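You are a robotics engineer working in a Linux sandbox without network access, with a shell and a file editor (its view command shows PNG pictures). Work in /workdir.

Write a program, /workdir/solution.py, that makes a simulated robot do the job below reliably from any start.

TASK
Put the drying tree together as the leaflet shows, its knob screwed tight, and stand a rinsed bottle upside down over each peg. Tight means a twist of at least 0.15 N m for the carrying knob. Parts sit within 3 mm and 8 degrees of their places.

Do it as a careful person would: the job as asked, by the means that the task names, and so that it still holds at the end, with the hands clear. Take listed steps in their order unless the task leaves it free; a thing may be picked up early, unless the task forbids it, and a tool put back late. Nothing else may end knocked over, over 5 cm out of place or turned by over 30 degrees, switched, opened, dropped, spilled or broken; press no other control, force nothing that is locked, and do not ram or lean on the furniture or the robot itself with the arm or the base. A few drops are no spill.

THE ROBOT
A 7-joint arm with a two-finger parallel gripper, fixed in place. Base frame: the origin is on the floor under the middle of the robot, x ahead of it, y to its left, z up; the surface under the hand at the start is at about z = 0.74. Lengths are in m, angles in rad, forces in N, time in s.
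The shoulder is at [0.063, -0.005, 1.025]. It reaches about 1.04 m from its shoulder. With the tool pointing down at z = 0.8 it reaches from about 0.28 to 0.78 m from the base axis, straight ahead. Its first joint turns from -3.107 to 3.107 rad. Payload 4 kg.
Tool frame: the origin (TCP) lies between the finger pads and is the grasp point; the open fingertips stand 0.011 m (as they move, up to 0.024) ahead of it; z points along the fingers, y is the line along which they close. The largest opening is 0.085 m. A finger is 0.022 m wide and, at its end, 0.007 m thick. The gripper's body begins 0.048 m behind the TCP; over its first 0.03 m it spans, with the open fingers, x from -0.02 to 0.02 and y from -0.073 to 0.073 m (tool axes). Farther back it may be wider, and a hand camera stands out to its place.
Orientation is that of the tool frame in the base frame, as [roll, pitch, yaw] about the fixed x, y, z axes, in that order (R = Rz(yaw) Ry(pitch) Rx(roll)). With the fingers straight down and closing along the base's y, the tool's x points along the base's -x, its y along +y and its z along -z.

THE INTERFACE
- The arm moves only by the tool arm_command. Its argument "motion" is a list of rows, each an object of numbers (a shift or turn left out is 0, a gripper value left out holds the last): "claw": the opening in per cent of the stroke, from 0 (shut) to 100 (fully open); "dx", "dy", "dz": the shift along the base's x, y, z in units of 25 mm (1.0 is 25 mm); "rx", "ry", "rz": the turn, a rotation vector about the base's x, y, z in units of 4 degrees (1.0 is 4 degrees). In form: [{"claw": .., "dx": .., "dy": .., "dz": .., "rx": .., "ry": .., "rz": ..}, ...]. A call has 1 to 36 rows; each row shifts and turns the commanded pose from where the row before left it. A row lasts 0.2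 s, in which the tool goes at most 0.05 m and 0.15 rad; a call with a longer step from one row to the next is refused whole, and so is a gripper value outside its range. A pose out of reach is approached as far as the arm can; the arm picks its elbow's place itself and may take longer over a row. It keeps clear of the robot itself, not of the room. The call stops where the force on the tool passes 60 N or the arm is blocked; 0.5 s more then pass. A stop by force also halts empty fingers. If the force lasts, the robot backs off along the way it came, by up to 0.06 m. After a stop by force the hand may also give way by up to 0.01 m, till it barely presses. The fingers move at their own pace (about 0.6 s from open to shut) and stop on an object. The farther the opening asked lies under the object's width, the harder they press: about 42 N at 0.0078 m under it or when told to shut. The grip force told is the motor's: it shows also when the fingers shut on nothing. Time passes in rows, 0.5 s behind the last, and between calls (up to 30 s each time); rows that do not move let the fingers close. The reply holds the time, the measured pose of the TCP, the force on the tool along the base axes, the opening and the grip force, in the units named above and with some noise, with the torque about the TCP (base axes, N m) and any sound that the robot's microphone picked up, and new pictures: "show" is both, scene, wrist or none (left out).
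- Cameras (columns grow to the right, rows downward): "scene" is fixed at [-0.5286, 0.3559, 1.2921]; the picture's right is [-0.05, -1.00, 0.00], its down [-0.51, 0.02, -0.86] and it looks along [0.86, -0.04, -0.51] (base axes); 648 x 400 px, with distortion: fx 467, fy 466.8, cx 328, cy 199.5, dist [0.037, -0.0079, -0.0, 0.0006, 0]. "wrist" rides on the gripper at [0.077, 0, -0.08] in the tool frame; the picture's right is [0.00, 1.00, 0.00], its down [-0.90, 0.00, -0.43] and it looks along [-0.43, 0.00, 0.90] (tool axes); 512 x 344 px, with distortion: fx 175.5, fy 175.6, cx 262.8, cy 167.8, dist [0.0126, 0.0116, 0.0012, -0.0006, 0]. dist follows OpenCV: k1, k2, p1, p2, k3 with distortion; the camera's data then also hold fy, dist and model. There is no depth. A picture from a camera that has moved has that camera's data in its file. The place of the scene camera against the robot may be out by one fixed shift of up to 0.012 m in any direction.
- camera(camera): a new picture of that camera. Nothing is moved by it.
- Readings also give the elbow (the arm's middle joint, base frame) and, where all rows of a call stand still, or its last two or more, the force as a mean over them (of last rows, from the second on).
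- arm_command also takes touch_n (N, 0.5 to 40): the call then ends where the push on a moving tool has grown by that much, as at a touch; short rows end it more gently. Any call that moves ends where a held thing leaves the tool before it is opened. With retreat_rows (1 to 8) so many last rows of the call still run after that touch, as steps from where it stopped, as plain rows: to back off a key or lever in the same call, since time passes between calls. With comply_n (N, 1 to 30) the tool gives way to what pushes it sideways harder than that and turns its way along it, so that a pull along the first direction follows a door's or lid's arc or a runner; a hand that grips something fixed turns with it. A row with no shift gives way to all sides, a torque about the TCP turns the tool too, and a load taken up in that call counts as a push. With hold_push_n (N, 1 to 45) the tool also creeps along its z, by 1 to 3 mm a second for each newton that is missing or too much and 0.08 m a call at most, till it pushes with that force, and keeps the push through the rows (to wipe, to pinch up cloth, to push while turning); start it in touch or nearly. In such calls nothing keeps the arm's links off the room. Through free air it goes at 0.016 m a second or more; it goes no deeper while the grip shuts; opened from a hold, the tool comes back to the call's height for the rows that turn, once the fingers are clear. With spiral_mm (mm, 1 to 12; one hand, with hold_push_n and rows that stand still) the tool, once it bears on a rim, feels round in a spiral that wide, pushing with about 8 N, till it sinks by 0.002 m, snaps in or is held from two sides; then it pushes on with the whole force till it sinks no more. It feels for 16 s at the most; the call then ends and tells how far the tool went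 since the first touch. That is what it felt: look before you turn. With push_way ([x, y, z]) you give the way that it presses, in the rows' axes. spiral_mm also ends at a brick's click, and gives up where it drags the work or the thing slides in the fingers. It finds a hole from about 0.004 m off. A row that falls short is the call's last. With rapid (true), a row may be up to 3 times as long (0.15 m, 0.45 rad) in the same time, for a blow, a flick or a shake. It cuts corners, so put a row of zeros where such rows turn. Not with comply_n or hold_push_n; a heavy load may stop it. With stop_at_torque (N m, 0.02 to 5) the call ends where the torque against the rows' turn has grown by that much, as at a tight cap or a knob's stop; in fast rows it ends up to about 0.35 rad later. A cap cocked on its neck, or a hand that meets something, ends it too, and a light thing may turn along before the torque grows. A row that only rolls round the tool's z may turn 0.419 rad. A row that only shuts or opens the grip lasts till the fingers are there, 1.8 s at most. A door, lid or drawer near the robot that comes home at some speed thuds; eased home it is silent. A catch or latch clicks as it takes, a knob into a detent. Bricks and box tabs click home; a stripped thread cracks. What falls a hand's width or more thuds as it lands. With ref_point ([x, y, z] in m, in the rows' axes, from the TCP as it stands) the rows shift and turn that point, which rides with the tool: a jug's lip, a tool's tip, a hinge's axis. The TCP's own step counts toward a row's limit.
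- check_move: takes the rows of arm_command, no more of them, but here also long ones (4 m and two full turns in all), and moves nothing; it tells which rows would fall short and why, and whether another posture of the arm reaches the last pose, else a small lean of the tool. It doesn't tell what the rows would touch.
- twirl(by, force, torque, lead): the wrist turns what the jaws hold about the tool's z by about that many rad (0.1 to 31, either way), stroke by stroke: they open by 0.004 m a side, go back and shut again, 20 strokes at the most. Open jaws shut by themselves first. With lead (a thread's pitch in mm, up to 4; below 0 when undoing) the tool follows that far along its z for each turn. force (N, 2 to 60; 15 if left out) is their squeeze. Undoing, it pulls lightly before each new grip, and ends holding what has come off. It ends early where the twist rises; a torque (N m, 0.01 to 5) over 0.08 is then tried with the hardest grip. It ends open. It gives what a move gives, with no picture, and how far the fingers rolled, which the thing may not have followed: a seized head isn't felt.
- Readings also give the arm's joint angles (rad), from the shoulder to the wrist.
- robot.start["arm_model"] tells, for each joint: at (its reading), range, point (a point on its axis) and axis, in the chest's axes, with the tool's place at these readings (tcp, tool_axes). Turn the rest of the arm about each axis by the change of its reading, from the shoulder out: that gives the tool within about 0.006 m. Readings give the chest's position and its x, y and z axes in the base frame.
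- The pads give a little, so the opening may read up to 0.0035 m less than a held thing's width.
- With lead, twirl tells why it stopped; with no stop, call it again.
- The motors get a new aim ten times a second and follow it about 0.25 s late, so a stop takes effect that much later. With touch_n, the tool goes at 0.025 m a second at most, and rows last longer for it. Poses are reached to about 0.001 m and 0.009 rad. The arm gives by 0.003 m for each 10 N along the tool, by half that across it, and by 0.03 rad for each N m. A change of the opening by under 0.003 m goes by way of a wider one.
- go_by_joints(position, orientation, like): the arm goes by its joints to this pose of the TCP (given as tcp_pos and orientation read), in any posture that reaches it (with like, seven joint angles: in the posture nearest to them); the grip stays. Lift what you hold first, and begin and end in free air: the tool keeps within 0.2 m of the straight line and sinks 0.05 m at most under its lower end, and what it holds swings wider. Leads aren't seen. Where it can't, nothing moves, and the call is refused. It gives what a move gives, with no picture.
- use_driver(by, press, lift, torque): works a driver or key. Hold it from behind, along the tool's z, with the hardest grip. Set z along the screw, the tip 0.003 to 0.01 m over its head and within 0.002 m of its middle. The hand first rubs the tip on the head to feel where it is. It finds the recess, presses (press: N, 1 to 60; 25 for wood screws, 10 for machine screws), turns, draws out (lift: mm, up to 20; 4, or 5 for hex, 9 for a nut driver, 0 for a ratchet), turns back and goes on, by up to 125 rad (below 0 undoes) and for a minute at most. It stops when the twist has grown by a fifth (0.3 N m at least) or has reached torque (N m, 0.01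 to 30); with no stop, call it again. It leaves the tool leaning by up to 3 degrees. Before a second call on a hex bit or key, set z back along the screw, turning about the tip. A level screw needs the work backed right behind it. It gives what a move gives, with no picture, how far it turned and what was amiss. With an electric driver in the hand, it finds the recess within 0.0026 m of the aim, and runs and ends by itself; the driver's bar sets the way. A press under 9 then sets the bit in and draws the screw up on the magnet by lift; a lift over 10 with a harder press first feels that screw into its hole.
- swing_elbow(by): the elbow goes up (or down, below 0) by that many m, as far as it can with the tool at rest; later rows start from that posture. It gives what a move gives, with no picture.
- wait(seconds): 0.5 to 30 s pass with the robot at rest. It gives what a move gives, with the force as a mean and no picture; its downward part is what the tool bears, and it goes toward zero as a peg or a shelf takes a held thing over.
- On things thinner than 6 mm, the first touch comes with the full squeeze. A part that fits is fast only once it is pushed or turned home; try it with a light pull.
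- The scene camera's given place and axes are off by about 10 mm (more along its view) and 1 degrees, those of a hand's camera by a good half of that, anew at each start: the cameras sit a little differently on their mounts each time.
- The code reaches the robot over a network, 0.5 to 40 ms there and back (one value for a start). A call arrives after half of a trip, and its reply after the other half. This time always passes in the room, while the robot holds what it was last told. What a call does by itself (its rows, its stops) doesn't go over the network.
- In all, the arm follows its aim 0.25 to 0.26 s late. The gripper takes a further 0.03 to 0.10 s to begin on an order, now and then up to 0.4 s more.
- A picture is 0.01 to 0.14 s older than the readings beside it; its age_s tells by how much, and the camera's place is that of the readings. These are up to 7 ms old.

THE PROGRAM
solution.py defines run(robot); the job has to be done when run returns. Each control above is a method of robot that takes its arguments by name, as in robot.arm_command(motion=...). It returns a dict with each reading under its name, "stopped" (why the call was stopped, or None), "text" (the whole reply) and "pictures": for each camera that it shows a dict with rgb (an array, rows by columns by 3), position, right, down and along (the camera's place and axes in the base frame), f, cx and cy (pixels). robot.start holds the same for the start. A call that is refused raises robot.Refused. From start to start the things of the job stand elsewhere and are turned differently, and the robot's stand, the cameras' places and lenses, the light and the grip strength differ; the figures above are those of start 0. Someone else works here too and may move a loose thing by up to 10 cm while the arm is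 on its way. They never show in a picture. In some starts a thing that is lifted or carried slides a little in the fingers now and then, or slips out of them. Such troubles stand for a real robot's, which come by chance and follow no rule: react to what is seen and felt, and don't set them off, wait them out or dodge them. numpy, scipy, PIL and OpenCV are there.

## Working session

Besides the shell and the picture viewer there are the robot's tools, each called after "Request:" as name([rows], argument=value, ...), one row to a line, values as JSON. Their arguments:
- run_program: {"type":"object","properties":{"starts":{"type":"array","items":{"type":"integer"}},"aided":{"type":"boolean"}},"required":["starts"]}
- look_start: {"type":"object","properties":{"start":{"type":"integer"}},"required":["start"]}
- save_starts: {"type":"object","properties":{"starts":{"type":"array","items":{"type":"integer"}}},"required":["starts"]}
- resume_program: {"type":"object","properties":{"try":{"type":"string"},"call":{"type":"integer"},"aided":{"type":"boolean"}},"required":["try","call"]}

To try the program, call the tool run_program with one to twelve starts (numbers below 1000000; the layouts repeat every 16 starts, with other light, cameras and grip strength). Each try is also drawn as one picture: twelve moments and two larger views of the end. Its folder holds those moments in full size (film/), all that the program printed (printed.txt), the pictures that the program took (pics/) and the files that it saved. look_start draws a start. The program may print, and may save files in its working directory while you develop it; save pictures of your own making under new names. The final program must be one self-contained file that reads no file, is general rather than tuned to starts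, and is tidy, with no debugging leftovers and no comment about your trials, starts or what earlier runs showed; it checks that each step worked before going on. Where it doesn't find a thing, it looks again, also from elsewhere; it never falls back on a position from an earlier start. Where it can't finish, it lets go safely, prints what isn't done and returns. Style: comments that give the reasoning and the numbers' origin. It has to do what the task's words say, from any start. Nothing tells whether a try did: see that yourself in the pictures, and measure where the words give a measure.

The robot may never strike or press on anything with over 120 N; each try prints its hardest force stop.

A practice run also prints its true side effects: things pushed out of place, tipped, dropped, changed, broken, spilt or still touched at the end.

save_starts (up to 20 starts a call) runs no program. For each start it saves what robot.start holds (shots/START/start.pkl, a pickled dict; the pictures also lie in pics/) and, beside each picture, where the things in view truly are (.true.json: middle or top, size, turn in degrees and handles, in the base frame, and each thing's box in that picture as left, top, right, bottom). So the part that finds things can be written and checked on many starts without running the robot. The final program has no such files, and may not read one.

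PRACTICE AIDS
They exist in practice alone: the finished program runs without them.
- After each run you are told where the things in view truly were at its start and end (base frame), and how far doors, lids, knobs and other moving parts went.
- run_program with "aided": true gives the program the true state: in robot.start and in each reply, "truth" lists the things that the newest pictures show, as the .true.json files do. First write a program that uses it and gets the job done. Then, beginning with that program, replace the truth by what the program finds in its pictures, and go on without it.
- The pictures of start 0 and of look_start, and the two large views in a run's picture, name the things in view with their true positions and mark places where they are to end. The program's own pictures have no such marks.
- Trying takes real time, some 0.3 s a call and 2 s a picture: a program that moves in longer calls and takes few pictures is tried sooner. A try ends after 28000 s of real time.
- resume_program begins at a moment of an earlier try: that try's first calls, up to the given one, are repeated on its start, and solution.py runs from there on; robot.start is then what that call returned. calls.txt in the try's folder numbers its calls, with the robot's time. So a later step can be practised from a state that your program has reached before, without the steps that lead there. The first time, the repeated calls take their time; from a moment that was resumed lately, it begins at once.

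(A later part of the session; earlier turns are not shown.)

```bash
cd /workdir && cat src/70_scout.py
```

```text
# --------------------------------------------------------------------------
# Getting about and looking round
# --------------------------------------------------------------------------

# How well a pose is known before a fit: shift x, y, z, then turn about them.
STANDING = (FREE, FREE, 1e-4, 1e-4, 1e-4, FREE)  # flat on the bench
LYING = (FREE, FREE, 0.001, 1e-4, 1e-4, FREE)  # level, on the bench or in a tray
RESTING = (FREE, FREE, 0.005, 0.1, 0.1, FREE)  # perhaps on a rim or another part
SEEN = (0.01, 0.01, 0.001, 0.008, 0.008, 0.2)  # found before; may have been nudged
SEATED = (0.0007, 0.0007, 0.0005, 0.008, 0.008, 0.04)  # within a bore's play
PEGGED = (0.002, 0.002, 0.0005, 0.008, 0.008, 0.04)  # within a bottle's play on its peg
VIEWING = 0.28  # tool height for looking round: the fingers clear the finished tree
CLEAR = 0.35  # a tool height above all that stands on the bench
TOUCH = 3  # N; the least that stands clear of the force reading's noise


class Scout:
    """Moves the hand through free air, and keeps the world up to date."""

    def __init__(self, robot):
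        self.arm = Arm(robot)
        self.eye = Eye(robot.start["pictures"]["wrist"]["rgb"])
        self.world = World(Chain(robot.start))
        self.things = self.world.things
        self.dish = None
        self.tree_moved = False
        self.knocks = 0
        self.unsure_near = None  # where things may no longer be as they were seen
        self.overviews = []  # the latest pictures of wide stretches of the bench

    def travel(self, goal, T):
        """Go to the tool pose T, in the posture goal, by a free route."""
        arm = self.arm
        if norm(difference(arm.T, T)[:3]) < 0.02 and abs(goal - arm.q).max() < 0.3:
            arm.line(T)
            return
        way = self.world.route(arm.q, goal, arm.width)
        # In legs short enough for the arm to go straight from joints to joints.
        stops = [q for a, b in itertools.pairwise(way) if abs(b - a).max() > 1e-6
                 for q in np.linspace(a, b, 2 + int(abs(b - a)[:6].max() / 0.9))[1:]]
        for q in stops:
            self.leg(q, T if q is stops[-1] else None)

    def leg(self, q, T=None, splits=2):
        """Go straight in the joints to q. The robot may find no way for a long
        leg and yet one for each half of it."""
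        arm, chain = self.arm, self.world.chain
        came_from = arm.T, arm.q
        try:
            arm.by_joints(chain.forward(q[None])[0][0] if T is None else T, q)
        except Refusal:
            if splits == 0:
                raise
            self.leg((arm.q + q) / 2, None, splits - 1)
            self.leg(q, T, splits - 1)
        except Knock:
            # Back the way it came, and never again to where the hand would
            # have been 60 mm farther on.
            self.knocks += 1
            rest = q - arm.q
            ahead = chain.forward(arm.q[None] + rest * 0.06 / max(norm(rest * LEVER), 0.06))[0][0]
            self.world.unseen.append((*apply(ahead, np.outer((0, -0.2), UP)), 0.04))
            arm.by_joints(*came_from)
            raise

    def rise(self, height):
        """Straight up to this height over the bench, if the tool is lower."""
        arm = self.arm
        if arm.T[2, 3] < TABLE + height:
            arm.line(shifted(arm.T, UP * (TABLE + height - arm.T[2, 3])), step=0.014)

    def look(self):
        view, held = View(self.arm.picture(), self.eye), self.world.held
        if held:
            held.T = view.tool @ self.world.hold
            view.behind_load = view.cover(self.dish, [held]) < 1
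        return view

    def look_from(self, point, side, tilt=0.0):
        """A picture from about this place, or none if the hand cannot go there."""
        options = [(hand_pose(point + UP * up + self.world.room.back * back, side + turn, tilt),
                    10 * (up + abs(back)) + abs(turn))
                   for up in (0, 0.04) for back in (0, -0.05) for turn in (0, -0.4, 0.4)]
        poses, costs = map(np.array, zip(*options))
        try:
            i, q = self.world.choose(poses, 0, self.arm.width, self.arm.q, costs)
            self.travel(q, poses[i])
        except Refusal:
            return []
        return [self.look()]

    def sides(self, point, turns):
        """Stations over a point, the camera turned by these angles from the
        bench's back, in the order that suits the wrist."""
        sense = np.sign(self.arm.q[6]) * DEG
        return [(point, bearing(self.world.room.back) + sense * turn) for turn in turns]

    def match(self, thing, views):
        """View.match, over several pictures."""
        counts, shares = np.transpose([view.match(thing, self.things) for view in views])
        return counts.sum(), counts @ shares / max(counts.sum(), 1)

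    def refit(self, thing, views, spread):
        """Fit a thing to edges up to 10 px off, and to near ones only, since a
        sleeve's dark bore can draw its outline off. The closer fit stays."""
        was, fits = thing.T, []
        for reaches in ((10, 6, 3, 2), (4, 3, 2)):
            thing.T = was
            self.eye.fit([(thing, views, spread)], self.things, reaches, creases=False)
            fits.append((sum(view.closeness(thing, self.things) for view in views), thing.T))
        thing.T = max(fits, key=lambda fit: fit[0])[1]

    def agrees(self, thing, view, share=0.7):
        count, found = view.match(thing, self.things)
        return count >= 20 and found >= share

    def look_round(self):
        """Pictures to all sides from where the hand starts, which is known to
        be free. It draws in, since the camera stands 0.11 m out from it."""
        arm, shoulder = self.arm, self.world.chain.shoulder
        views = [self.look()]
        self.rise(CLEAR)
        out = bearing(arm.T[:3, 3] - shoulder)
        point = (shoulder + 0.42 * heading(out)) * (1, 1, 0) + UP * (TABLE + CLEAR)
        for turn in np.sign(arm.q[6]) * np.array([90, 0, -90]) * DEG:
            arm.line(hand_pose(point, out + turn, 20 * DEG * (turn == 0)))
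            views.append(self.look())
        return views

    def look_along(self, views, from_end, height):
        """Add a picture from so far from the bench's right end, and map the
        room anew: what has not been seen counts as blocked."""
        room = self.world.room = Room(views)
        spot = room.spot(room.ends[1] - from_end, 0.19, height)
        views += self.look_from(spot, bearing(room.back), 15 * DEG)
        self.world.room = Room(views)

    def viewing(self):
        """The tool's height for looking round; a load hangs up to 0.1 m lower."""
        return VIEWING + 0.1 * bool(self.world.held)

    def stations(self, near):
        """Places to look from, all over the bench, the nearest to a point first."""
        room = self.world.room
        alongs = np.arange(room.ends[1] - 0.18, room.ends[0] + 0.1, -0.22)
        ahead = bearing(room.back)
        places = [(room.spot(along, depth, self.viewing()), ahead + turn * DEG, tilt * DEG)
                  for along in alongs
                  for depth, turn, tilt in ((0.18, 0, 15), (0.14, 80, 0), (0.22, -80, 0))]
        return sorted(places, key=lambda place: norm(place[0][:2] - near[:2]))

    def find_dish(self, views):
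        """Find the dish and measure it from several sides. The first time,
        that also tells how the camera sits on the hand."""
        room, known = self.world.room, self.eye.calibrated
        near = (self.dish if known else self.arm).T[:3, 3]
        for station in self.stations(near)[:8]:
            # Others move a thing by 0.1 m at most.
            places = [at for at in room.round_patches(views) if not known or norm(at - near) < 0.15]
            if places:
                if self.dish is None:
                    self.dish = Thing(DISH, pose(places[0]))
                    self.things.append(self.dish)
                self.move_tree(shifted(self.dish.T, places[0] - self.dish.T[:3, 3]))
                views = self.circle_dish()
                if len(views) >= 3 and self.measure_dish(views):
                    self.tree_moved = False
                    return views
            views = views[-1:] + self.look_from(*station)
        raise Trouble("the drip dish was not found")

    def circle_dish(self):
        """The post's width shows its turn. Steps of 67.5 degrees spread the
        views evenly over its faces, so that blur does not bias it."""
        room, place = self.world.room, self.dish.T[:3, 3]
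        low = len(self.tree()) == 1 and not self.world.held  # 27 mm over the bare post
        stations = self.sides(place + UP * (0.2 if low else self.viewing()), (101, 34, -34, -101))
        if not self.eye.calibrated:  # the camera's own turn shows only from off the post's axis
            stations += [(place + UP * VIEWING + 0.04 * room.back + along * room.right,
                          bearing(room.back), 15 * DEG) for along in (0.2, -0.17)]
        return [view for station in stations for view in self.look_from(*station)]

    def refind_dish(self):
        """Rise clear of the tree, wherever it is now, and look for it."""
        self.rise(self.viewing())
        stations = self.sides(self.dish.T[:3, 3] + UP * self.viewing(), (90, -90))
        self.find_dish([view for station in stations for view in self.look_from(*station)])

    def tree(self):
        return [self.dish] + [thing for thing in self.things if thing.place]

    def move_tree(self, T):
        """The dish has the pose T; what is on it has gone along."""
        move = T @ inverse(self.dish.T)
        for thing in self.tree():
            thing.T = move @ thing.T

    def fit_tree(self, views, spread, reaches, **options):
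        was = self.dish.T
        self.eye.fit([(self.dish, views, spread)], self.things, reaches, **options)
        found, self.dish.T = self.dish.T, was
        self.move_tree(found)

    def measure_dish(self, views):
        first = not self.eye.calibrated
        self.fit_tree(views, STANDING, (14, 10, 6, 4, 3), mount=first, creases=False)
        counts, shares = np.transpose([view.match(self.dish, self.things) for view in views])
        found = np.sum(counts >= 20) >= 3 and shares[counts >= 20].min() >= 0.6
        if first:
            self.eye.calibrated, self.eye.mount = found, self.eye.mount if found else np.eye(4)
            for view in views:
                view.place()
        if found:
            self.eye.fit_turn(self.tree(), views[:4], self.things)
            self.fit_tree(views, (*STANDING[:5], 0.05), (4, 3, 2, 2), mount=first)
            self.fit_stars(views)
        return found

    def fit_stars(self, views):
        stars = [thing for thing in self.tree() if thing.shape.paint == "green"]
        for star in stars:
            self.eye.fit([(star, views, SEATED)], self.things, (7, 4, 2, 2), creases=False)
        return stars

    def see_tree(self, *views):
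        """Refit the dish and the stars on it, and see that they have not moved.
        If they had, hardly any of their outline would lie on an edge."""
        before = {thing: thing.T for thing in self.tree()}
        self.fit_tree(views, (0.002, 0.002, 1e-4, 1e-4, 1e-4, 0.005), (6, 4, 2, 2))
        marks = [self.dish] + self.fit_stars(views)
        counts, shares = np.transpose([self.match(thing, views) for thing in marks])
        shift = norm(self.dish.T[:3, 3] - before[self.dish][:3, 3])
        share = counts @ shares / max(counts.sum(), 1)
        # At a slant, 1 mm of error in height makes 3 mm in distance. Such a
        # picture only serves as a check.
        slanted = views[0].tool[2, 2] > -np.cos(40 * DEG)
        if counts.sum() < 40 or share < 0.6 or slanted:
            for thing, T in before.items():
                thing.T = T
        if counts.sum() >= 40 and (share < 0.35 or shift > 0.005):
            self.tree_moved = True
            raise Trouble("the dish is no longer where it was")

    def missing(self):
        return [shape for shape, count in KIT if len(self.world.all(shape)) < count]

    def detect(self, views):
        """Add the missing parts that two or more of these pictures agree on.
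        A print on a leaflet is flat and small, and the other kit's parts have
        other outlines, so these fail."""
        for shape in self.missing():
            guesses = [(score, T, view) for view in views for score, T in view.guesses(shape)]
            for _, T, view in sorted(guesses, key=lambda guess: -guess[0])[:50]:
                thing = Thing(shape, T)
                if shape in self.missing() and self.could_be(thing):
                    if self.confirm(thing, view, views) and self.could_be(thing):
                        self.things.append(thing)

    def could_be(self, thing):
        """On the bench, and not where one of its kind is known to be?"""
        return self.world.room.on_bench(thing.middle(), -0.01) and all(
            norm(other.middle() - thing.middle()) > 0.028 for other in self.world.all(thing.shape))

    def confirm(self, thing, view, views):
        """Fit a guess from one picture to the others."""
        fits = []
        # A footprint hardly tells end from end.
        for thing.T in [thing.T, thing.reversed()] if thing.lies() else [thing.T]:
            self.eye.fit([(thing, [view], RESTING)], self.things, (8, 5, 3), creases=False)
            if not self.agrees(thing, view, 0.5):
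                continue
            seen_in = sorted(views, key=lambda v: -v.match(thing, self.things)[0])[:4]
            self.refit(thing, seen_in, RESTING)
            good = [v for v in seen_in if self.agrees(thing, v)]
            # A strip of white paper or floor can have four fifths of a lying
            # sleeve's outline, in the odd picture.
            strip = thing.shape is SLEEVE and thing.lies()
            if len(good) >= 2 and not (strip and self.match(thing, seen_in)[1] < 0.8):
                fits.append((sum(v.closeness(thing, self.things) for v in good), thing.T, good))
        if fits:
            _, thing.T, good = max(fits, key=lambda fit: fit[0])
            self.settle(thing, good)
        return bool(fits)

    def settle(self, thing, views):
        """Height and lean are measured poorly. So a part that seems to rest
        nearly flat is taken to do just that, unless it fits worse by a tenth."""
        was, share, axis = thing.T, self.match(thing, views)[1], thing.T[:3, 2]
        for tilt, height, _ in thing.shape.rests:
            if abs(lean(was) - tilt) < 8 * DEG:
                flat = np.cos(tilt) * UP + np.sin(tilt) * heading(bearing(axis))
                lift = UP * (TABLE + height - was[2, 3])
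                thing.T = nudged(was, np.r_[lift, np.cross(axis, flat)])
                self.refit(thing, views, LYING if tilt == 90 * DEG else STANDING)
                if self.match(thing, views)[1] < share - 0.1:
                    thing.T = was

    def review(self, views):
        """Strike off the loose parts that these pictures should show and do
        not. If they have only been nudged, they are found again at once."""
        for thing in [thing for thing in self.things if thing not in self.tree()]:
            counts, shares = np.transpose([view.match(thing, self.things) for view in views])
            if np.sum(counts >= 30) >= 2 and shares[counts >= 30].max() < 0.65:
                self.things.remove(thing)

    def search(self, near, views=(), most=9):
        """Look near a point, and farther for as long as a part is missing."""
        views, self.unsure_near = list(views), None
        for station in self.stations(near)[:most]:
            fresh = self.look_from(*station) if len(views) < 3 or self.missing() else []
            views += fresh
            if fresh and len(views) >= 3:
                self.review(views[-3:])
                self.detect(views[-8:])
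        self.overviews = (self.overviews + views)[-16:]

    def survey(self):
        """Find the bench, the dish and all the parts."""
        self.arm.claw(STROKE)
        views = self.look_round()
        for from_end in (0.55, 0.25):
            self.look_along(views, from_end, CLEAR)
        views += self.find_dish(views)
        for view in views:
            view.place()
        for from_end in (0.88, 0.16):
            self.look_along(views, from_end, VIEWING)
        self.detect(views[-8:])
        self.search(self.dish.T[:3, 3], views)

    def track(self, thing, views, spread=SEEN, least=0.6):
        """Refit a thing in new pictures. Tells whether it is still about there."""
        was = thing.T
        self.refit(thing, views, spread)
        count, share = self.match(thing, views)
        if count < 12 or share < least:
            thing.T = was
        return thing.T is not was

    def lose(self, thing, why):
        """Strike a part off; it will be looked for anew."""
        self.things.remove(thing)
        self.unsure_near = thing.middle()
        raise Trouble(f"the {thing.shape.name} {why}")
```

```bash
cd /workdir && cat src/80_job.py
```

```text
# --------------------------------------------------------------------------
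# Handling
# --------------------------------------------------------------------------

# Once a part is on its post, rubbing pushes with up to 3 N (then the dish
# slides), and that is no reason to stop.
RUBBING = 6


class Place:
    """Where one part belongs: at a point in the axes of the part that bears
    it, down a post or peg that ends at the height top."""

    def __init__(self, shape, base, point, top):
        self.shape, self.base, self.point = shape, base, np.array(point)
        self.depth = top - point[2]
        self.shifts = 0  # how often a part has been moved on the bench for it
        self.catches = 0  # how often its part has not gone down
        self.reseatings = 0  # how often its part has been set down anew

    def seats(self):
        """The part's pose there, in all the ways in which it may be turned."""
        seat = upright(self.base.T @ pose(self.point))
        return np.array([seat @ yawed(angle * DEG)
                         for angle in np.arange(0, 360, 360 / (self.shape.turns or 48))])

    def offset(self, thing):
        return thing.middle() - Thing(self.shape, self.seats()[0]).middle()

    def holds(self, thing):
        """A part that is down on its post or peg has less play than the task's
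        3 mm and 8 degrees; one that is not is off by far more. Pictures may
        add 3 mm."""
        turn = min(norm(difference(seat, thing.T)[3:]) for seat in self.seats())
        return (norm(self.offset(thing)) < 0.006 and
                (turn if self.shape.paint == "green" else lean(thing.T)) < 8 * DEG)


class Hand(Scout):
    """Takes parts and puts them down, looking before and after each step."""

    def __init__(self, robot):
        super().__init__(robot)
        self.grip, self.puts = None, 0  # and how often a put has been tried with it
        # The held part's pose in tool axes, as gripped or after the last slide;
        # the pose that fitted the picture best then, and how well.
        self.first_hold = self.seeming_hold = self.first_score = None
        self.taken = None  # how it lay, and the tool's pose and posture there

    @contextmanager
    def dip(self):
        """Whatever happens down there, the hand comes straight up again."""
        top = self.arm.T[2, 3]
        try:
            yield
        finally:
            self.rise(top - TABLE)

    def hover(self, T):
        """How far a part with this pose has to be lifted: off the post, if need be."""
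        on_post = norm((T - self.dish.T)[:2, 3]) < 0.02
        return max(HOVER, on_post * (TABLE + STUD_TOP + 0.02 - T[2, 3]))

    def way(self, thing, place):
        """A grip that takes a part to a place, and the posture over it; or none.
        The turn of a sleeve's bore shows only when it stands."""
        if not (thing.shape is SLEEVE and thing.lies()):
            with suppress(Refusal):
                return self.world.plan(thing, *grips(thing), self.hover(thing.T),
                                       place.seats(), place.depth + HEADROOM)
        return None

    def pick(self, place):
        """A loose part for this place and its way there; or none. One that is
        in the way there goes first; then far ones, while the tree leaves the
        most ways open."""
        world = self.world
        loose = sorted(world.all(place.shape, mounted=False), key=lambda thing: (
            norm(place.offset(thing)) > 0.07,
            world.doubt * world.dice.random() - norm(thing.middle() - world.chain.shoulder)))
        return next(((thing, *way) for thing in loose if (way := self.way(thing, place))), None)

    def see_loose(self, thing, view):
        """Measure a loose part from over it, and see that the plan still holds."""
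        planned = thing.T
        if not self.track(thing, [view]):
            self.lose(thing, "is no longer where it was")
        self.settle(thing, [view])
        change = difference(planned, thing.T)
        if norm(change[:3]) > 0.01 or norm(change[3:]) > 8 * DEG:
            self.unsure_near = thing.middle()
            raise Trouble(f"the {thing.shape.name} has moved")

    def note_bumps(self):
        """Something is in the way under one fingertip or the other. Keep clear
        of both places until a grip has worked."""
        arm = self.arm
        for y in np.array([-1, 1]) * (arm.width / 2 + 0.0035):
            tip = apply(arm.T, np.array([0, y, fingertip(arm.width)]))
            self.world.bumps.append((tip - 0.02 * UP, tip - 0.004 * UP, 0.006))

    def take(self, thing, grip, q):
        """Grip a part and lift it."""
        arm, world, shape = self.arm, self.world, thing.shape
        hover = UP * self.hover(thing.T)
        arm.claw(opening(grip))
        self.travel(q, shifted(thing.T @ grip.pose, hover))
        view = self.look()
        if thing.place:  # little of it shows among its neighbours
            self.see_tree(view)
        else:
            self.see_loose(thing, view)
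        T = thing.T @ grip.pose
        if shape is SLEEVE and not thing.lies():
            self.eye.fit_turn([thing], [view], self.things)
        if not arm.can_reach(T):
            raise Trouble(f"the arm cannot reach the {shape.name} that way")
        arm.line(shifted(T, hover))
        with self.dip():
            # A touch in the last 3 mm is a tip on the tray, and does no harm.
            if not arm.line(T, touch_n=TOUCH) and arm.T[2, 3] > T[2, 3] + 0.003:
                self.note_bumps()
                self.unsure_near = thing.middle()
                raise Trouble(f"the hand touched something on its way to the {shape.name}")
            arm.claw(0)
            if abs(arm.width - grip.width) > 0.005:
                arm.claw(opening(grip))
                self.unsure_near = thing.middle()
                raise Trouble(f"the fingers did not close on the {shape.name}")
            thing.place, world.bumps = None, []
            # Closing pads centre the part and set its axis square to them.
            hold = inverse(arm.T) @ thing.T
            point, axis = apply(inverse(arm.T), T[:3, 3]), hold[:3, 2]
            hold = pose(point * (1, 0, 1), np.cross(axis, axis * (1, 0, 1))) @ shifted(hold, -point)
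            world.held, world.hold, self.first_hold = thing, hold, hold
            self.grip, self.taken, self.puts = grip, (arm.T @ hold, T, q), 0
            self.first_score, self.seeming_hold = self.fit_held(self.look(), hold, 0.004, 0.07, 8)
        self.check_grip()

    def check_grip(self):
        """See that the part is still between the fingers. The opening may read
        up to 3.5 mm under its width."""
        arm, world, thing = self.arm, self.world, self.world.held
        if thing and (arm.reply["stopped"] or arm.width < self.grip.width - 0.004):
            arm.claw(0)
            if arm.width < 0.003:
                thing.T, world.held = arm.T @ world.hold, None
                self.rise(0.15)  # clear of it, however it has landed
                self.lose(thing, "slipped out of the fingers")

    def fit_held(self, view, hold, slide=0.001, swing=0.012, reach=4):
        """Fit the held part, which can slide and swing between the pads, may
        roll about the stretch that is gripped, and hardly moves in any other
        way. Gives the fit's score and the part's pose in tool axes."""
        thing, tool = self.world.held, view.tool
        thing.T = tool @ hold
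        # The spread about the TCP in tool axes, carried over to the part's origin.
        lever, axis = thing.T[:3, 3] - tool[:3, 3], thing.T[:3, 2]
        M = np.kron(np.eye(2), tool[:3, :3])
        M[:3, 3:] = np.cross(tool[:3, :3].T, lever).T
        spread = M * (slide, 0.0005, slide, 0.008, swing, 0.008)
        roll = 0.05 * np.r_[np.cross(axis, lever), axis]
        reaches = [r for r in (12, 8, 4, 3, 2, 2) if r <= reach]
        self.eye.fit([(thing, [view], spread @ spread.T + np.outer(roll, roll))],
                     self.things, reaches)
        return view.closeness(thing, self.things), inverse(tool) @ thing.T

    def see_held(self, view):
        """Measure how the part sits in the fingers. So near the lens, a small
        error of the camera's place looks like a slide. So slides are measured
        against the picture taken on gripping, and believed only where they fit
        clearly better; a swing only where it fits better still."""
        world, seeming = self.world, self.seeming_hold
        # A few points find some edge wherever they are laid: it takes 25 to
        # tell a slide, and 60 to tell a swing from one.
        count = view.match(world.held, self.things)[0]
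        if count < 25:
            return
        score = self.fit_held(view, seeming)[0]
        if score < max(self.first_score - 0.1, 0.5):
            slides = [pose((x, 0, z)) for x, z in [(0, 0), (0, 0.008), (0.008, 0), (-0.008, 0)]]
            swings = [pose(turn=(0, angle * DEG, 0)) for angle in (7, -7, 15, -15)]
            bar = max(score + 0.12, 0.5)
            searches = [(slides, 0.012), (slides + swings, 0.1)]
            for starts, swing in searches if count > 60 else searches[:1]:
                slid = max((self.fit_held(view, start @ seeming, 0.006, swing, 12)
                            for start in starts), key=lambda fit: fit[0])
                if slid[0] > bar:
                    score, self.seeming_hold = slid
                    bar = score + 0.04
            if self.seeming_hold is not seeming:
                self.first_hold = self.first_hold @ inverse(seeming) @ self.seeming_hold
        if score > 0.4:
            world.hold = self.fit_held(view, self.first_hold)[1]
        world.held.T = view.tool @ world.hold
        if score <= 0.4:
            raise Trouble(f"the {world.held.shape.name} does not show in the fingers as it should")

    def release(self):
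        thing = self.world.held
        thing.T, self.world.held = self.arm.T @ self.world.hold, None
        self.arm.claw(opening(self.grip))

    def set_down(self, seats=None):
        """Put the held part down in one of these poses, or as it lay before;
        failing that, take the hand back to where it gripped, which was free."""
        arm, world = self.arm, self.world
        rest, T, q = self.taken
        if seats is None:
            turns = range(0, 360, 15) if world.held.shape.turns == 0 else [0]
            seats = np.array([rest @ yawed(turn * DEG) for turn in turns])
        poses, hover = seats @ inverse(world.hold), self.hover(rest)
        with suppress(Refusal):
            i, q = world.choose(poses, hover, opening(self.grip), arm.q, 1 + poses[:, 2, 2])
            T = poses[i]
        self.travel(q, shifted(T, UP * hover))
        with self.dip():
            if arm.line(shifted(T, UP * 0.005), touch_n=TOUCH):
                arm.line(shifted(T, UP * -0.005), step=0.001, touch_n=TOUCH)
            self.check_grip()
            self.release()

    def lies_free(self, thing):
        """Whether a part lies where it can be gripped in the usual way."""
        grip = grips(thing)[0]
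        with suppress(Refusal):
            self.world.choose(thing.T @ grip.pose, HOVER, opening(grip), self.arm.q)
            return thing.lies()
        return False

    def spare_seats(self, thing):
        """Sets of poses on bare spots of the bench from which a part can be
        taken in the usual way, or will be a step nearer to that."""
        shape, world = thing.shape, self.world
        spots = [spot for spot in world.room.bare_spots(self.overviews)
                 if 0.35 < norm((spot - world.chain.shoulder)[:2]) < 0.75 and
                 all(norm((spot - other.middle())[:2]) > 0.09 for other in self.things)]
        spots.sort(key=lambda spot: norm(spot - thing.middle()) + world.doubt * world.dice.random())
        standing = [np.eye(4)] + [Thing(shape, np.eye(4)).reversed()] * (shape is SLEEVE)
        lying = [pose(UP * height, (0, tilt, 0)) @ pose(-UP * length(shape) / 2, UP * roll * DEG)
                 for tilt, height, _ in shape.rests if tilt == 90 * DEG
                 for roll in range(0, 360, 60)]
        # A knob or bottle is laid down, so that it cannot topple. But if a bottle
        # could be gripped as it lies, the trouble is at its peg: held from
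        # above, it gets to any.
        stand = shape.turns or shape is BOTTLE and self.lies_free(thing)
        for rests in [standing, lying] if stand else [lying]:
            if rests and spots:
                yield np.array([pose(spot, UP * turn * DEG) @ rest for spot in spots[:4]
                                for turn in range(0, 360, 30) for rest in rests])

    def shift(self, shape):
        """No such part can be put into the tree from where it is: move one to
        a bare spot first."""
        world = self.world
        for thing in sorted(world.all(shape, mounted=False), key=lambda _: world.dice.random()):
            for seats, (grip, costs) in itertools.product(self.spare_seats(thing),
                                                          makeshift_grips(thing)):
                try:
                    grip, q = world.plan(thing, grip, costs, self.hover(thing.T), seats, HOVER)
                except Refusal:
                    continue
                self.take(thing, grip, q)
                self.set_down(seats)
                if lean(thing.T) > 135 * DEG and shape is SLEEVE:  # its ends are alike
                    thing.T = thing.reversed()
                return
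        for thing in world.all(shape, mounted=False):  # things may lie otherwise than they seemed
            self.unsure_near, world.bumps = thing.middle(), []
        raise Trouble(f"no {shape.name} that can be gripped was found")

    def force(self):
        """The mean force on the tool at rest; it is good to 0.3 N."""
        return np.array(self.arm.call("wait", seconds=0.5)["mean force"])

    def engaged(self):
        """Whether the held part is on its post, and not on top of it: lifted
        by a hair and moved sideways, it then meets the post."""
        arm, T = self.arm, self.arm.T
        across = heading(bearing(T[:3, 1]))  # the pads bear this way best
        pushes = []
        for side in (1, -1):
            arm.line(shifted(T, 0.0015 * UP + 0.0022 * side * across))
            pushes.append(-self.force() @ across)
        arm.line(T)
        return pushes[0] - pushes[1] > 1.5

    def put(self, place):
        """Slide the held part down its post or peg, and let go."""
        arm, world, thing = self.arm, self.world, self.world.held
        name, top = thing.shape.name, place.depth
        self.puts += 1
        i, q = world.choose(place.seats() @ inverse(world.hold), top + HEADROOM,
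                            opening(self.grip), arm.q)
        # A square bore has 6 degrees of play either way, and the turns of bore
        # and post are each known to some 2. After a catch, try to either side.
        twist = yawed((0, 4, -4)[place.catches % 3] * DEG * bool(thing.shape.turns))

        def aim(height):
            return shifted(place.seats()[i] @ twist @ inverse(world.hold), UP * height)

        def measure():
            self.check_grip()
            view = self.look()
            self.see_held(view)
            self.see_tree(view)
            return difference(aim(0), arm.T)

        def lower(start, aside):
            """In stages, since each takes out what the one before went astray;
            the square post begins 16 mm under the top. The last one creeps."""
            stages = [(z, 0.005) for z in top - np.array([0.006, 0.013, 0.026])
                      if 0.003 < z < start]
            for z, step in stages + [(0.003, 0.005), (-0.001, 0.001)]:
                limit = RUBBING if arm.T[2, 3] < aim(top - 0.022)[2, 3] else TOUCH
                if not arm.line(shifted(aim(z), aside), step=step, touch_n=limit):
                    break

        self.travel(q, aim(top + HEADROOM))
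        with self.dip():
            for _ in range(5):
                off = measure()
                if norm(off[:2]) < 0.002 and off[2] < top + 0.013 and norm(off[3:]) < 2 * DEG:
                    break
                arm.line(aim(top + 0.01), step=0.01, touch_n=TOUCH)
            else:
                raise Trouble(f"the {name} could not be lined up")
            unloaded, aside = np.array(arm.reply["mean force"]), np.zeros(3)
            for catch in range(7):
                lower(off[2], aside)
                off = measure()
                push = (arm.reply["mean force"] - unloaded) * (1, 1, 0)
                # A held part's height is known to some 3 mm. The knob goes only
                # 8 mm down its stud, so there the hand feels for it as well.
                if off[2] < 0.005 and (top > 0.02 or self.engaged()):
                    break
                # Give way to a post that pushes sideways. On a flat end, feel
                # round in steps of about a bore's play.
                if norm(push) > 1:
                    aside = off[:3] * (1, 1, 0) + 0.001 * push / norm(push)
                else:
                    aside = 0.0005 * (2 + catch // 2) * heading(catch * 144 * DEG)
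                arm.line(shifted(aim(max(off[2], 0) + 0.002), aside))
            else:
                place.catches += 1
                self.tree_moved = True  # for all that is known
                raise Trouble(f"the {name} caught {1000 * off[2]:.0f} mm over its seat")
            self.release()
            thing.T, thing.place = place.seats()[i] @ twist, place

    def sits(self, thing, views, least=0.5):
        """Whether these pictures show a part in its place."""
        was = thing.T
        if not (self.track(thing, views, PEGGED if thing.shape is BOTTLE else SEATED, least) and
                thing.place.holds(thing)):
            thing.T = was
        return thing.T is not was

    def inspect(self, thing):
        """See that a part has stayed in its place. Where the picture from
        here leaves doubt, look from three more sides."""
        view = self.look()
        self.see_tree(view)
        if not self.sits(thing, [view]):
            self.judge(thing)

    def look_over(self, point):
        stations = self.sides(point * (1, 1, 0) + UP * (TABLE + VIEWING), (110, 0, -110))
        views = [view for station in stations for view in self.look_from(*station)]
        if not views:
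            raise Trouble("the hand cannot get over the tree")
        self.see_tree(*views)
        return views

    def judge(self, thing):
        views = self.look_over(thing.middle())
        if self.sits(thing, views):
            return
        if not self.track(thing, views, RESTING):
            self.lose(thing, "is not to be seen in its place")
        if not thing.place.holds(thing):
            thing.place = None
            raise Trouble(f"the {thing.shape.name} does not sit right")


# --------------------------------------------------------------------------
# The job
# --------------------------------------------------------------------------

ATTEMPTS = 14  # for each step
KNOCKS = 2  # in all; then the room is not as it was seen, and the work ends
PUTS = 3  # with one grip
SHIFTS = 6  # for one place; a part may have to be freed first and stood up then
TWIST = 0.25  # N m; 0.15 is asked for, and the wrist's reading is noisy
LEAD = 1.25  # mm a turn, as for an M8 stud


class Job(Hand):

    def __init__(self, robot):
        super().__init__(robot)
        self.home = self.arm.T
        self.tight = self.knob_jammed = False
        self.vain_searches = 0

    def persist(self, step, *arguments):
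        """Do a step. After a trouble, find out how things stand and try anew,
        with other grips and ways. Tells whether the step was done."""
        for attempt in range(ATTEMPTS):
            if self.knocks >= KNOCKS:
                break
            self.world.doubt = 0.15 * attempt
            try:
                self.check_grip()
                if self.tree_moved:
                    self.refind_dish()
                step(*arguments)
                return True
            except Trouble as trouble:
                print(f"Trouble: {trouble}")
        return False

    def occupant(self, place):
        return next((thing for thing in self.things if thing.place is place), None)

    def recover(self, place):
        """Find out how things lie after a mishap. A part that went missing
        near its place may have dropped into it."""
        near, seat = self.unsure_near, place.seats()[0]
        if place.shape in self.missing() and norm((near - seat[:3, 3])[:2]) < 0.04:
            views = self.look_over(seat[:3, 3])
            thing = Thing(place.shape, seat)
            thing.place = place
            if not self.occupant(place) and self.sits(thing, views, 0.7):
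                self.things.append(thing)
        self.search(near)

    def fetch(self, place):
        """Get a part for this place into the hand."""
        world, shape = self.world, place.shape
        if not world.all(shape, mounted=False) and self.vain_searches < 2:
            self.search(self.dish.T[:3, 3], most=24)
            self.vain_searches += not world.all(shape, mounted=False)
        while not (choice := self.pick(place)):
            if place.shifts == SHIFTS:
                raise Trouble(f"the {shape.name} cannot be brought to its place")
            self.shift(shape)
            place.shifts += 1
        self.take(*choice)

    def fill(self, place):
        """Bring a part to its place, from wherever the last attempt ended."""
        world, thing = self.world, self.world.held
        if thing and (self.puts >= PUTS or self.grip.makeshift or thing.shape is not place.shape):
            self.set_down()
            if thing.shape is KNOB and thing.lies():  # its ends look much alike
                thing.T = thing.reversed()
        if self.unsure_near is not None and not world.held:
            self.recover(place)
        if not world.held and not self.occupant(place):
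            self.fetch(place)
        if world.held:
            self.put(place)
        self.inspect(self.occupant(place))

    def tighten(self, place):
        """Screw the knob down, the hand in line with the post."""
        arm, world = self.arm, self.world
        if not self.occupant(place):
            self.fill(place)
        knob = self.occupant(place)
        grip, costs = grips(knob)
        poses = upright(knob.T) @ grip.pose[costs == 0]
        i, q = world.choose(poses, 0.04, opening(grip), arm.q)
        arm.claw(opening(grip))
        self.travel(q, shifted(poses[i], UP * 0.04))
        self.see_knob(knob)
        T = shifted(poses[i], (self.dish.T - poses[i])[:3, 3] * (1, 1, 0))
        with self.dip():
            arm.line(shifted(T, UP * 0.025))
            if not arm.line(T, touch_n=TOUCH):
                raise Trouble("the hand touched something on its way to the knob")
            if self.knob_jammed:  # back to the start of the thread
                arm.call("twirl", by=-7, force=20, lead=-LEAD)
            # The thread takes 38 rad, and a call gives some 15.
            for _ in range(5):
                stopped = arm.call("twirl", by=31, force=20, torque=TWIST, lead=LEAD)["stopped"]
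                if stopped:
                    break
            knob.T = shifted(knob.T, UP * (arm.T[2, 3] - T[2, 3]))
            arm.claw(opening(grip))
        # From above its height is known to some 2 mm. One that has jammed
        # stops within a turn, 6 mm high.
        proud = self.see_knob(knob)
        firm = "rose to the torque" in (stopped or "")
        self.tight, self.knob_jammed = firm and proud < 0.004, firm and proud >= 0.004
        if not self.tight:
            raise Trouble(f"the knob is not tight, {1000 * proud:.0f} mm over its seat ({stopped})")

    def see_knob(self, knob):
        """See that the knob is on its stud, and how far it has yet to go down."""
        view = self.look()
        self.see_tree(view)
        if not self.track(knob, [view], (0.0005, 0.0005, 0.005, 0.008, 0.008, FREE), 0.4):
            self.judge(knob)
        home = STACK[-1][1] - THREAD
        knob.place.point[2] = np.clip(knob.T[2, 3] - TABLE, home, home + THREAD)
        return knob.T[2, 3] - TABLE - home

    def pegs(self, star):
        """A star's pegs. The hand comes at them best from the left or right,
        so the one behind goes first, while it is still free there, and then
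        the one in front."""
        out = heading(bearing(star.T[:3, 3] - self.world.chain.shoulder))
        places = [Place(BOTTLE, star, (x, y, DISC_TOP), PEG_TOP) for x, y, _ in star.shape.grips]
        return sorted(places, key=lambda place: -abs(star.T[:3, :3] @ place.point @ out + 0.003))

    def finish(self, pegs):
        """Look at the bottles from above, and put right what is not."""
        for place in pegs:
            if not self.occupant(place):
                self.fill(place)
        views = self.look_over(self.dish.T[:3, 3])
        bottles = [self.occupant(place) for place in pegs]
        for thing in bottles:
            if self.match(thing, views)[0] >= 40 and not self.sits(thing, views):
                self.judge(thing)
        # A bottle's 2.8 mm of play use up nearly all of the 3 mm allowed, and
        # these pictures are good to 0.5 mm. One near the edge is set down anew,
        # before the next tier is begun.
        for thing, place in zip(bottles[-4:], pegs[-4:]):
            if norm(place.offset(thing)[:2]) > 0.0022 and place.reseatings < 2:
                place.reseatings += 1
                if way := self.way(thing, place):
                    self.take(thing, *way)
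                    return self.finish(pegs)

    def work(self):
        """The leaflet's steps in their order. Each rests on the one before,
        except that one bottle does not depend on another."""
        if not self.persist(self.survey):
            return
        places = [Place(shape, self.dish, (0, 0, height), STUD_TOP) for shape, height in STACK]
        steps = [(self.fill, place) for place in places] + [(self.tighten, places[-1])]
        if not all(self.persist(*step) for step in steps):
            return
        pegs = []
        for star in [self.occupant(place) for place in places[::2]]:
            for place in self.pegs(star):
                pegs.append(place)
                self.persist(self.fill, place)
            self.persist(self.finish, pegs)

    def withdraw(self):
        """Let go of anything that is held, and go back to over where the hand began."""
        if self.world.held:
            self.set_down()
        self.rise(VIEWING)
        if self.world.room:
            self.look_from(self.home[:3, 3] * (1, 1, 0) + UP * (TABLE + CLEAR),
                           bearing(self.home[:3, 0]))

    def report(self):
        undone = [f"{count - len(self.world.all(shape, mounted=True))} x {shape.name} not in place"
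                  for shape, count in KIT if len(self.world.all(shape, mounted=True)) < count]
        undone += ["knob not tight"] * (not self.tight) + ["hand not empty"] * bool(self.world.held)
        print("Not done: " + "; ".join(undone) if undone else "The tree and its bottles are up.")


def run(robot):
    job = Job(robot)
    job.work()
    # The dish need not be looked for any more, and a held part has to be put
    # down even after knocks.
    job.tree_moved, job.knocks = False, min(job.knocks, KNOCKS - 1)
    job.persist(job.withdraw)
    job.report()
```

```bash
cd /workdir && cat src/40_room.py src/x_dev.py; cat lint.py; cat h1.py c1.py c3.py
```

```text
# --------------------------------------------------------------------------
# The room
# --------------------------------------------------------------------------

CELL = 0.005
GRID = np.arange(-1.2, 1.2, CELL)  # x and y of a map of all that is within reach


def wood_map(views, height):
    """For each cell of the map at this height, in what share of the pictures
    it shows bare wood, and whether any shows it. Near pictures count far more
    than distant ones."""
    votes = total = np.zeros((len(GRID), len(GRID)))
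    for view in views:
        wood, seen = view.cut("wood", GRID, GRID, height)
        x, y, z = view.origin
        weight = seen / ((GRID[None] - x) ** 2 + (GRID[:, None] - y) ** 2 + (z - TABLE) ** 2) ** 2
        votes, total = votes + weight * wood, total + weight
    return votes / (total + 1e-9), total > 0


class Room:
    """Walls and standing leaflets, from where the bench top shows. Beyond its
    back edge and its ends there is a wall, or nothing has been seen."""

    def __init__(self, views):
        patches, count = label(wood_map(views, 0)[0] > 0.3)
        sizes = np.bincount(patches.ravel())[1:]
        if count == 0 or sizes.max() * CELL ** 2 < 0.05:
            raise Trouble("no bench in view")
        rows, cols = np.nonzero(patches == 1 + sizes.argmax())
        top = np.c_[GRID[cols], GRID[rows], 0 * rows]
        # The bench is narrowest from front to back.
        angles = bearing(top.mean(0)) + np.arange(-90, 90, 0.5) * DEG
        self.back = heading(min(angles, key=lambda a: np.ptp(top @ heading(a))))
        self.right = np.cross(self.back, UP)
        along, depth = top @ self.right, top @ self.back
        self.front, self.ends = depth.min(), (along.min(), along.max())
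        if np.ptp(depth) > 0.6:  # the top is 0.48 m deep
            raise Trouble("the bench does not stand out from the walls and the floor")
        # Planes as (normal, offset), with the free side at normal . p < offset.
        self.planes = [(-UP, -TABLE), (self.back, np.percentile(depth, 99.8)),
                       (self.right, self.ends[1]), (-self.right, 0.1 - self.ends[0])]
        # How far back each 20 mm strip of the top is free. Dips narrower than
        # the dish come from things that stand near the edge.
        strips = ((along - self.ends[0]) / 0.02).astype(int)
        free = np.full(strips.max() + 1, self.front)
        np.maximum.at(free, strips, depth)
        free = grey_closing(free, 13, mode="reflect")
        free = np.minimum(free, np.minimum(np.r_[free[1:], 9], np.r_[9, free[:-1]]))
        # Cylinders (end, end, radius). The robot's own mast and the head on
        # it come first, as measured in the scene camera's pictures, and wider
        # at the elbow's height: the robot keeps that 0.12 m from the mast's
        # axis and 0.175 m from the head's.
        self.rods = [((-0.07, 0.162, TABLE), (-0.07, 0.162, 1.3), 0.035),
                     ((-0.07, 0.162, 1.33), (-0.07, 0.162, 1.5), 0.062),
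                     ((-0.05, 0.03, 1.56), (-0.05, 0.27, 1.56), 0.115)]
        # A leaflet is a tent 0.265 m high whose front leans back by 27 degrees.
        for strip in np.nonzero(free < self.planes[1][1] - 0.08)[0]:
            foot = ((self.ends[0] + 0.02 * strip + 0.01) * self.right +
                    (free[strip] + 0.012) * self.back + TABLE * UP)
            ridge = foot + 0.125 * self.back + 0.27 * UP
            self.rods += [(foot, ridge, 0.011), (ridge, foot + 0.2 * self.back, 0.011)]

    def spot(self, along, depth, height):
        """The point so far to the right, behind the front edge and above the top."""
        return along * self.right + (self.front + depth) * self.back + (TABLE + height) * UP

    def on_bench(self, point, margin=0.0):
        return (point @ self.back > self.front + margin and
                all(point @ normal < offset - margin for normal, offset in self.planes[1:]))

    def round_patches(self, views):
        """Places on the bench that could be the dish's, the likeliest first:
        no wood shows inside its 115 mm rim, and wood does outside it."""
        wood, seen = wood_map(views, 0.014)
        steps = CELL * np.arange(-30, 31)
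        radius = np.hypot(*np.meshgrid(steps, steps))

        def ring_mean(image, inner, outer):
            ring = np.float32((radius >= inner) & (radius <= outer))
            return cv2.filter2D(np.float32(image), -1, ring / ring.sum())

        # What is not in view counts neither for nor against.
        balance = np.where(seen, 2 * wood - 1, 0)
        score = (ring_mean(balance, 0.122, 0.15) - ring_mean(balance, 0.07, 0.108)) / 2
        rows, cols = np.nonzero((score > 0.3) & (score == cv2.dilate(score, np.ones((21, 21)))))
        places = np.c_[GRID[cols], GRID[rows], TABLE + 0 * rows][np.argsort(-score[rows, cols])]
        return [place for place in places if self.on_bench(place, 0.05)]

    def bare_spots(self, views):
        """Places on the bench where a bottle could lie any way round, with
        60 mm of bare wood on all sides."""
        bare = np.uint8(wood_map(views, 0)[0] > 0.6)
        free = cv2.distanceTransform(bare, cv2.DIST_L2, 5) * CELL
        spots = []
        for row, col in sorted(np.argwhere(free > 0.06), key=lambda cell: -free[tuple(cell)]):
            spot = np.array([GRID[col], GRID[row], TABLE])
            if self.on_bench(spot, 0.08) and all(norm(spot - other) > 0.08 for other in spots):
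                spots.append(spot)
        return spots

# ---------------- development only ----------------
import pickle as _pk, time as _tm, builtins as _b, os as _os, traceback as _tb
def wrapped(angle, period=2 * np.pi):
    return (angle + period / 2) % period - period / 2
np.set_printoptions(precision=1,suppress=True,linewidth=200)
_LOG=open('log.txt','w'); _S={'n':0,'t0':_tm.time(),'truth':[],'job':None,'aim':None}
_NAMES={'drip dish':DISH,'large peg star':LARGE_STAR,'small peg star':SMALL_STAR,'spacer sleeve':SLEEVE,'carrying knob':KNOB,'rinsed bottle':BOTTLE}
_MID={'drip dish':.081,'large peg star':.031,'small peg star':.031,'spacer sleeve':.035,'carrying knob':.034,'bottle':.0554}
def _log(*a): _b.print(*a,file=_LOG,flush=True)
def print(*a): _log('PRINT',*a); _b.print('[%d]'%_S['n'],*a)
_KEYS={'stopped','text','clock','tcp_pos','orientation','wrist_force','wrist_torque','gripper_width','grasp_force','joint angles','elbow','chest position','chest axes','pictures','truth',"joints allow a turn about the tool's z of",'mean force'}
_call=Arm.call
def _c(self,name,**k):
    T0=self.T; _S['n']+=1; aim,_S['aim']=_S['aim'],None
    try: r=_call(self,name,**k)
    except Trouble as e: _log('  %d'%_S['n'],'REFUSED',name,e,np.round(self.q,2).tolist(),'->',np.round(k.get('like',0),2).tolist()); raise
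    if 'truth' in r: _S['truth']=r['truth']
    m=k.get('motion',[{}])
    if 'show' in k: _pk.dump({a:b for a,b in r.items() if a!='pictures'}|{'pictures':{'wrist':r['pictures']['wrist']|{'rgb':cv2.imencode('.png',r['pictures']['wrist']['rgb'])[1]}}},open('r_%03d.pkl'%_S['n'],'wb'))
    _log('  %d'%_S['n'],'%.0fs'%r['clock'],name[:5],'claw%.0f'%m[0]['claw'] if 'claw' in m[0] else '','pic' if 'show' in k else '','touch' if 'touch_n' in k else '','d',difference(T0,self.T)[:3]*1e3,
         *(['res',difference(aim,self.T)*[1e3,1e3,1e3,57,57,57]] if aim is not None else []),*(['q',np.round(self.q,2).tolist()] if name[0]=='g' else []),'z%.1f'%((self.T[2,3]-TABLE)*1e3),'F',r.get('mean force',r['wrist_force']),'w%.1f'%(r['gripper_width']*1e3),(r['stopped'] or '')[:110],*[f'{a}:{str(r[a])[:120]}' for a in r if a not in _KEYS])
    return r
Arm.call=_c
def _err(t):
    c=apply(t.T,UP*_MID[t.shape.name]); L=[u for u in _S['truth'] if _NAMES.get(u['name']) is t.shape]
    if not L: return t.shape.name[:6]+' -'
    u=min(L,key=lambda u:norm(c-u['centre']))
    return '%s %s lean %.1f/%s%s'%(t.shape.name[:6],(c-u['centre'])*1e3,lean(t.T)/DEG,u['tilt'],' yaw %.1f'%(wrapped(bearing(t.T[:3,0])-u['yaw']*DEG,np.pi/2)/DEG) if t.shape.turns else '')
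def _wrap(cls,name,after=None,before=None):
    f=getattr(cls,name,None)
    if f is None: return
    def g(self,*a,**k):
        if before: before(self,*a,**k)
        try: return f(self,*a,**k)
        finally:
            if after:
                try: after(self,*a,**k)
                except Exception: _log(_tb.format_exc())
    setattr(cls,name,g)
def _state(self,tag):
    _pk.dump(dict(n=_S['n'],mount=self.eye.mount,gains=self.eye.gains,things=[(t.shape.name,t.T,t.place is not None,t is self.world.held) for t in self.things],hold=self.world.hold,first=self.first_hold,seeming=self.seeming_hold,score=self.first_score,room=self.world.room.__dict__ if tag!='held' else None,q=self.arm.q),open('st_%03d_%s.pkl'%(_S['n'],tag),'wb'))
def _off(t): return ('off',(t.middle()-Thing(t.shape,t.place.seats()[0]).middle())*1e3) if t.place else ()
def _a_track(self,t,V,*a,**k): _log('  TRACK',_err(t),*['%d/%.2f'%v.match(t,self.things) for v in V],*_off(t)); _state(self,'track')
def _b_held(self,v): _S['hold']=self.world.hold; _S['first']=self.first_hold; _state(self,'held')
def _a_held(self,v):
    t=self.world.held
    if t: _log('  HELD',_err(t),'%d/%.2f'%v.match(t,self.things),'cl %.2f/%.2f'%(v.closeness(t,self.things),self.first_score),'change',difference(_S['hold'],self.world.hold)*[1e3,1e3,1e3,57,57,57],'SLID' if self.first_hold is not _S['first'] else '')
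def _a_tree(self,v,*a): _log('  TREE',*[_err(t)+' %d/%.2f'%v.match(t,self.things) for t in self.tree() if t.shape.paint in('green','grey')])
_wrap(Arm,'line',None,lambda s,T,*a,**k:_S.update(aim=T))
_wrap(Arm,'can_reach',None,lambda s,T:_S.update(n=_S['n']+1))
_wrap(Job,'track',_a_track); _wrap(Job,'settle',lambda s,t,V:len(V)==1 and _log('  SETTLE',_err(t),'%d/%.2f'%s.match(t,V))); _wrap(Job,'see_held',_a_held,_b_held); _wrap(Job,'see_tree',_a_tree)
_wrap(Job,'survey',lambda s:_log('SURVEY missing',[m.name for m in s.missing()],difference(np.eye(4),s.eye.mount)*1e3))
_wrap(Job,'search',lambda s,*a,**k:(_log('SEARCH missing',[m.name for m in s.missing()]),_state(s,'search')))
_wrap(Job,'find_dish',lambda s,*a,**k:_log('DISH',_err(s.dish) if s.dish else None))
_wrap(Job,'pick',None,lambda s,*a:_state(s,'pick'))
_wrap(Job,'take',None,lambda s,t,*a:_log('TAKE',t.shape.name,t.middle()*1e3,'lean %.0f'%(lean(t.T)/DEG),'real %.0fs'%(_tm.time()-_S['t0'])))
_wrap(Job,'put',None,lambda s,p:_log('PUT at',p.point*1e3,'slant %.0f camz %.2f'%(180-lean(s.world.hold)/DEG,s.world.hold[0,2])))
_wrap(Job,'take',lambda s,*a:s.world.held and _log('  SEEMING',difference(s.first_hold,s.seeming_hold)*[1e3,1e3,1e3,57,57,57],'%.2f'%s.first_score))
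_wrap(Job,'set_down',None,lambda s,*a:_log('SET DOWN',len(a)))
_wrap(Job,'shift',None,lambda s,sh:_log('SHIFT',sh.name))
_wrap(Job,'recover',None,lambda s,*a:_log('RECOVER',s.unsure_near*1e3))
_wrap(Job,'tighten',None,lambda s,*a:_log('TIGHTEN'))
_wrap(Job,'finish',None,lambda s,*a:_log('FINISH'))
_wrap(Job,'report',None,lambda s,*a:_b.print('real %.0fs, sim %.0fs, %d calls'%(_tm.time()-_S['t0'],s.arm.reply['clock'],_S['n'])))
import ast,re,collections
s=open('/workdir/solution.py').read(); t=ast.parse(s)
names=collections.Counter(n.id for n in ast.walk(t) if isinstance(n,ast.Name) and isinstance(n.ctx,ast.Load)); attrs=collections.Counter(n.attr for n in ast.walk(t) if isinstance(n,ast.Attribute) and isinstance(n.ctx,ast.Load))
for n in ast.walk(t):
    if isinstance(n,(ast.FunctionDef,ast.ClassDef)) and not names[n.name] and not attrs[n.name] and n.name not in('__init__','run'): print('unused def',n.name)
    if isinstance(n,ast.alias) and not names[(n.asname or n.name)]: print('unused import',n.name)
    if isinstance(n,ast.Attribute) and isinstance(n.ctx,ast.Store) and not attrs[n.attr]: print('unused attr',n.attr,n.lineno)
    if isinstance(n,ast.FunctionDef):
        L={x.id for x in ast.walk(n) if isinstance(x,ast.Name) and isinstance(x.ctx,ast.Load)}
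        for x in ast.walk(n):
            if isinstance(x,ast.Name) and isinstance(x.ctx,ast.Store) and x.id not in L and x.id!='_': print('unused local',n.name,x.id)
        for a in n.args.args:
            if a.arg not in L and a.arg!='self': print('unused arg',n.name,a.arg)
for n in t.body:
    if isinstance(n,ast.Assign):
        for x in ast.walk(n):
            if isinstance(x,ast.Name) and isinstance(x.ctx,ast.Store) and not names[x.id]: print('unused const',x.id)
import builtins
defined={x.id for x in ast.walk(t) if isinstance(x,ast.Name) and isinstance(x.ctx,ast.Store)}|{n.name for n in ast.walk(t) if isinstance(n,(ast.FunctionDef,ast.ClassDef,ast.ExceptHandler))}|{a.arg for a in ast.walk(t) if isinstance(a,ast.arg)}|{a.asname or a.name for a in ast.walk(t) if isinstance(a,ast.alias)}|set(dir(builtins))
print('undefined',[n for n in names if n not in defined]); print(len(s.splitlines()),'lines')
from dv import *
import glob,sys
SH={x.name:x for x in NAMES.values()}
def reply(run,n):
    r=pickle.load(open(f'runs/{run}/r_{n:03d}.pkl','rb')); r['pictures']['wrist']['rgb']=cv2.imdecode(r['pictures']['wrist']['rgb'],1); return r
def load(run,n,tag='*'):
    L=sorted(glob.glob(f'runs/{run}/st_*_{tag}.pkl'),key=lambda f:abs(int(f.split('st_')[-1][:3])-n-0.1))
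    s=pickle.load(open(L[0],'rb')); r=reply(run,n)
    eye=Eye(r['pictures']['wrist']['rgb']); eye.gains=s['gains']; eye.mount=s['mount']; eye.calibrated=True
    v=View(r,eye); things=[];held=None
    for nm,T,m,h in s['things']:
        t=Thing(SH[nm],T); t.place=m or None; things.append(t)
        if h: held=t; t.T=v.tool@s['hold']
    return s,eye,v,things,held
from dv import *
import glob
def starts():
    out={}
    for f in glob.glob('shots/*/start.pkl'):
        out[int(f.split('/')[1])]=pickle.load(open(f,'rb'))
    return dict(sorted(out.items()))
def wb(rgb,g0,gate=1.2,its=3):
    px=rgb.reshape(-1,3).astype(float)+1
    ok=px.max(1)<245
    g=g0
    for _ in range(its):
        p=px*g; top,low=p.max(1),p.min(1)
        m=ok&(top<gate*low)&(low>60)
        grey=px[m]; g=1/np.median(grey/grey.mean(1,keepdims=True),axis=0)
    return g,m.sum(),np.median(grey.mean(1))
if __name__=='__main__':
    S=starts(); rows=[]
    for n,s in S.items():
        im=s['pictures']['wrist']['rgb']
        hand=im[310:340,225:300].reshape(-1,3).astype(float).mean(0)
        g0=hand.mean()/hand
        g,c,b=wb(im,g0)
        old=white_gains(im)
        lap=cv2.GaussianBlur(im.astype(np.float32),(0,0),1.5)-im
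        grain=np.median(abs(lap[...,1]))*1.48
        rows.append((n,n%16,*hand,*g0,*g,*old,c,b,grain,(im.max(2)>=250).mean()))
    R=np.array(rows); np.save('casts.npy',R)
    np.set_printoptions(precision=3,suppress=True,linewidth=200)
    print('pct',[0,1,5,50,95,99,100])
    for name,v in dict(RB=R[:,10]/R[:,8],GRB=R[:,9]/np.sqrt(R[:,8]*R[:,10]),handRB_over=(R[:,7]/R[:,5])/(R[:,10]/R[:,8]),hand=R[:,2:5].mean(1),count=R[:,14],bright=R[:,15],grain=R[:,16],over=R[:,17],old_over=(R[:,13]/R[:,11])/(R[:,10]/R[:,8])).items():
        print(name,np.percentile(v,[0,1,5,50,95,99,100]))
    rb=R[:,10]/R[:,8]
    for name,v in dict(RB=rb,GRB=R[:,9]/np.sqrt(R[:,8]*R[:,10]),bright=R[:,15],hand=R[:,2:5].mean(1),grain=R[:,16],over=R[:,17]).items():
        o=np.argsort(v); print(name,'low',[(int(R[i,0]),round(v[i],2)) for i in o[:5]],'high',[(int(R[i,0]),round(v[i],2)) for i in o[-5:]])
from h1 import *
def early(run,k=4):
    L=sorted(glob.glob(f'runs/{run}/r_*.pkl'))[:k]
    R=[reply(run,int(f[-7:-4])) for f in L]
    eye=Eye(R[0]['pictures']['wrist']['rgb']); return R,eye,[View(r,eye) for r in R]
def roomim(V,room,extra=()):
    w,seen=wood_map(V,0)
    im=np.uint8(np.dstack([w*200+seen*40,w*140+seen*40,w*60+seen*40]))
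    px=lambda p:(int((p[0]+1.2)/CELL),int((p[1]+1.2)/CELL))
    for n,o in room.planes[1:]:
        t=np.cross(n,UP); cv2.line(im,px(n*o-2*t),px(n*o+2*t),(0,255,0),1)
    for a,b,r in room.rods: cv2.line(im,px(a),px(b),(255,0,255),1)
    for p in extra: cv2.circle(im,px(p),4,(0,255,255),1)
    cv2.circle(im,px((0,0)),5,(255,255,255),1)
    return cv2.resize(im[::-1][:400,120:].copy(),None,fx=1.4,fy=1.4)
if __name__=='__main__':
    R,eye,V=early(sys.argv[1]); room=Room(V); P=room.round_patches(V)
    print(eye.gains,room.back,room.front,room.planes,room.ends,P)
    mont([np.uint8(np.clip(v.rgb,0,255)) for v in V]+[roomim(V,room,P)],'v/a1.png',3)
```

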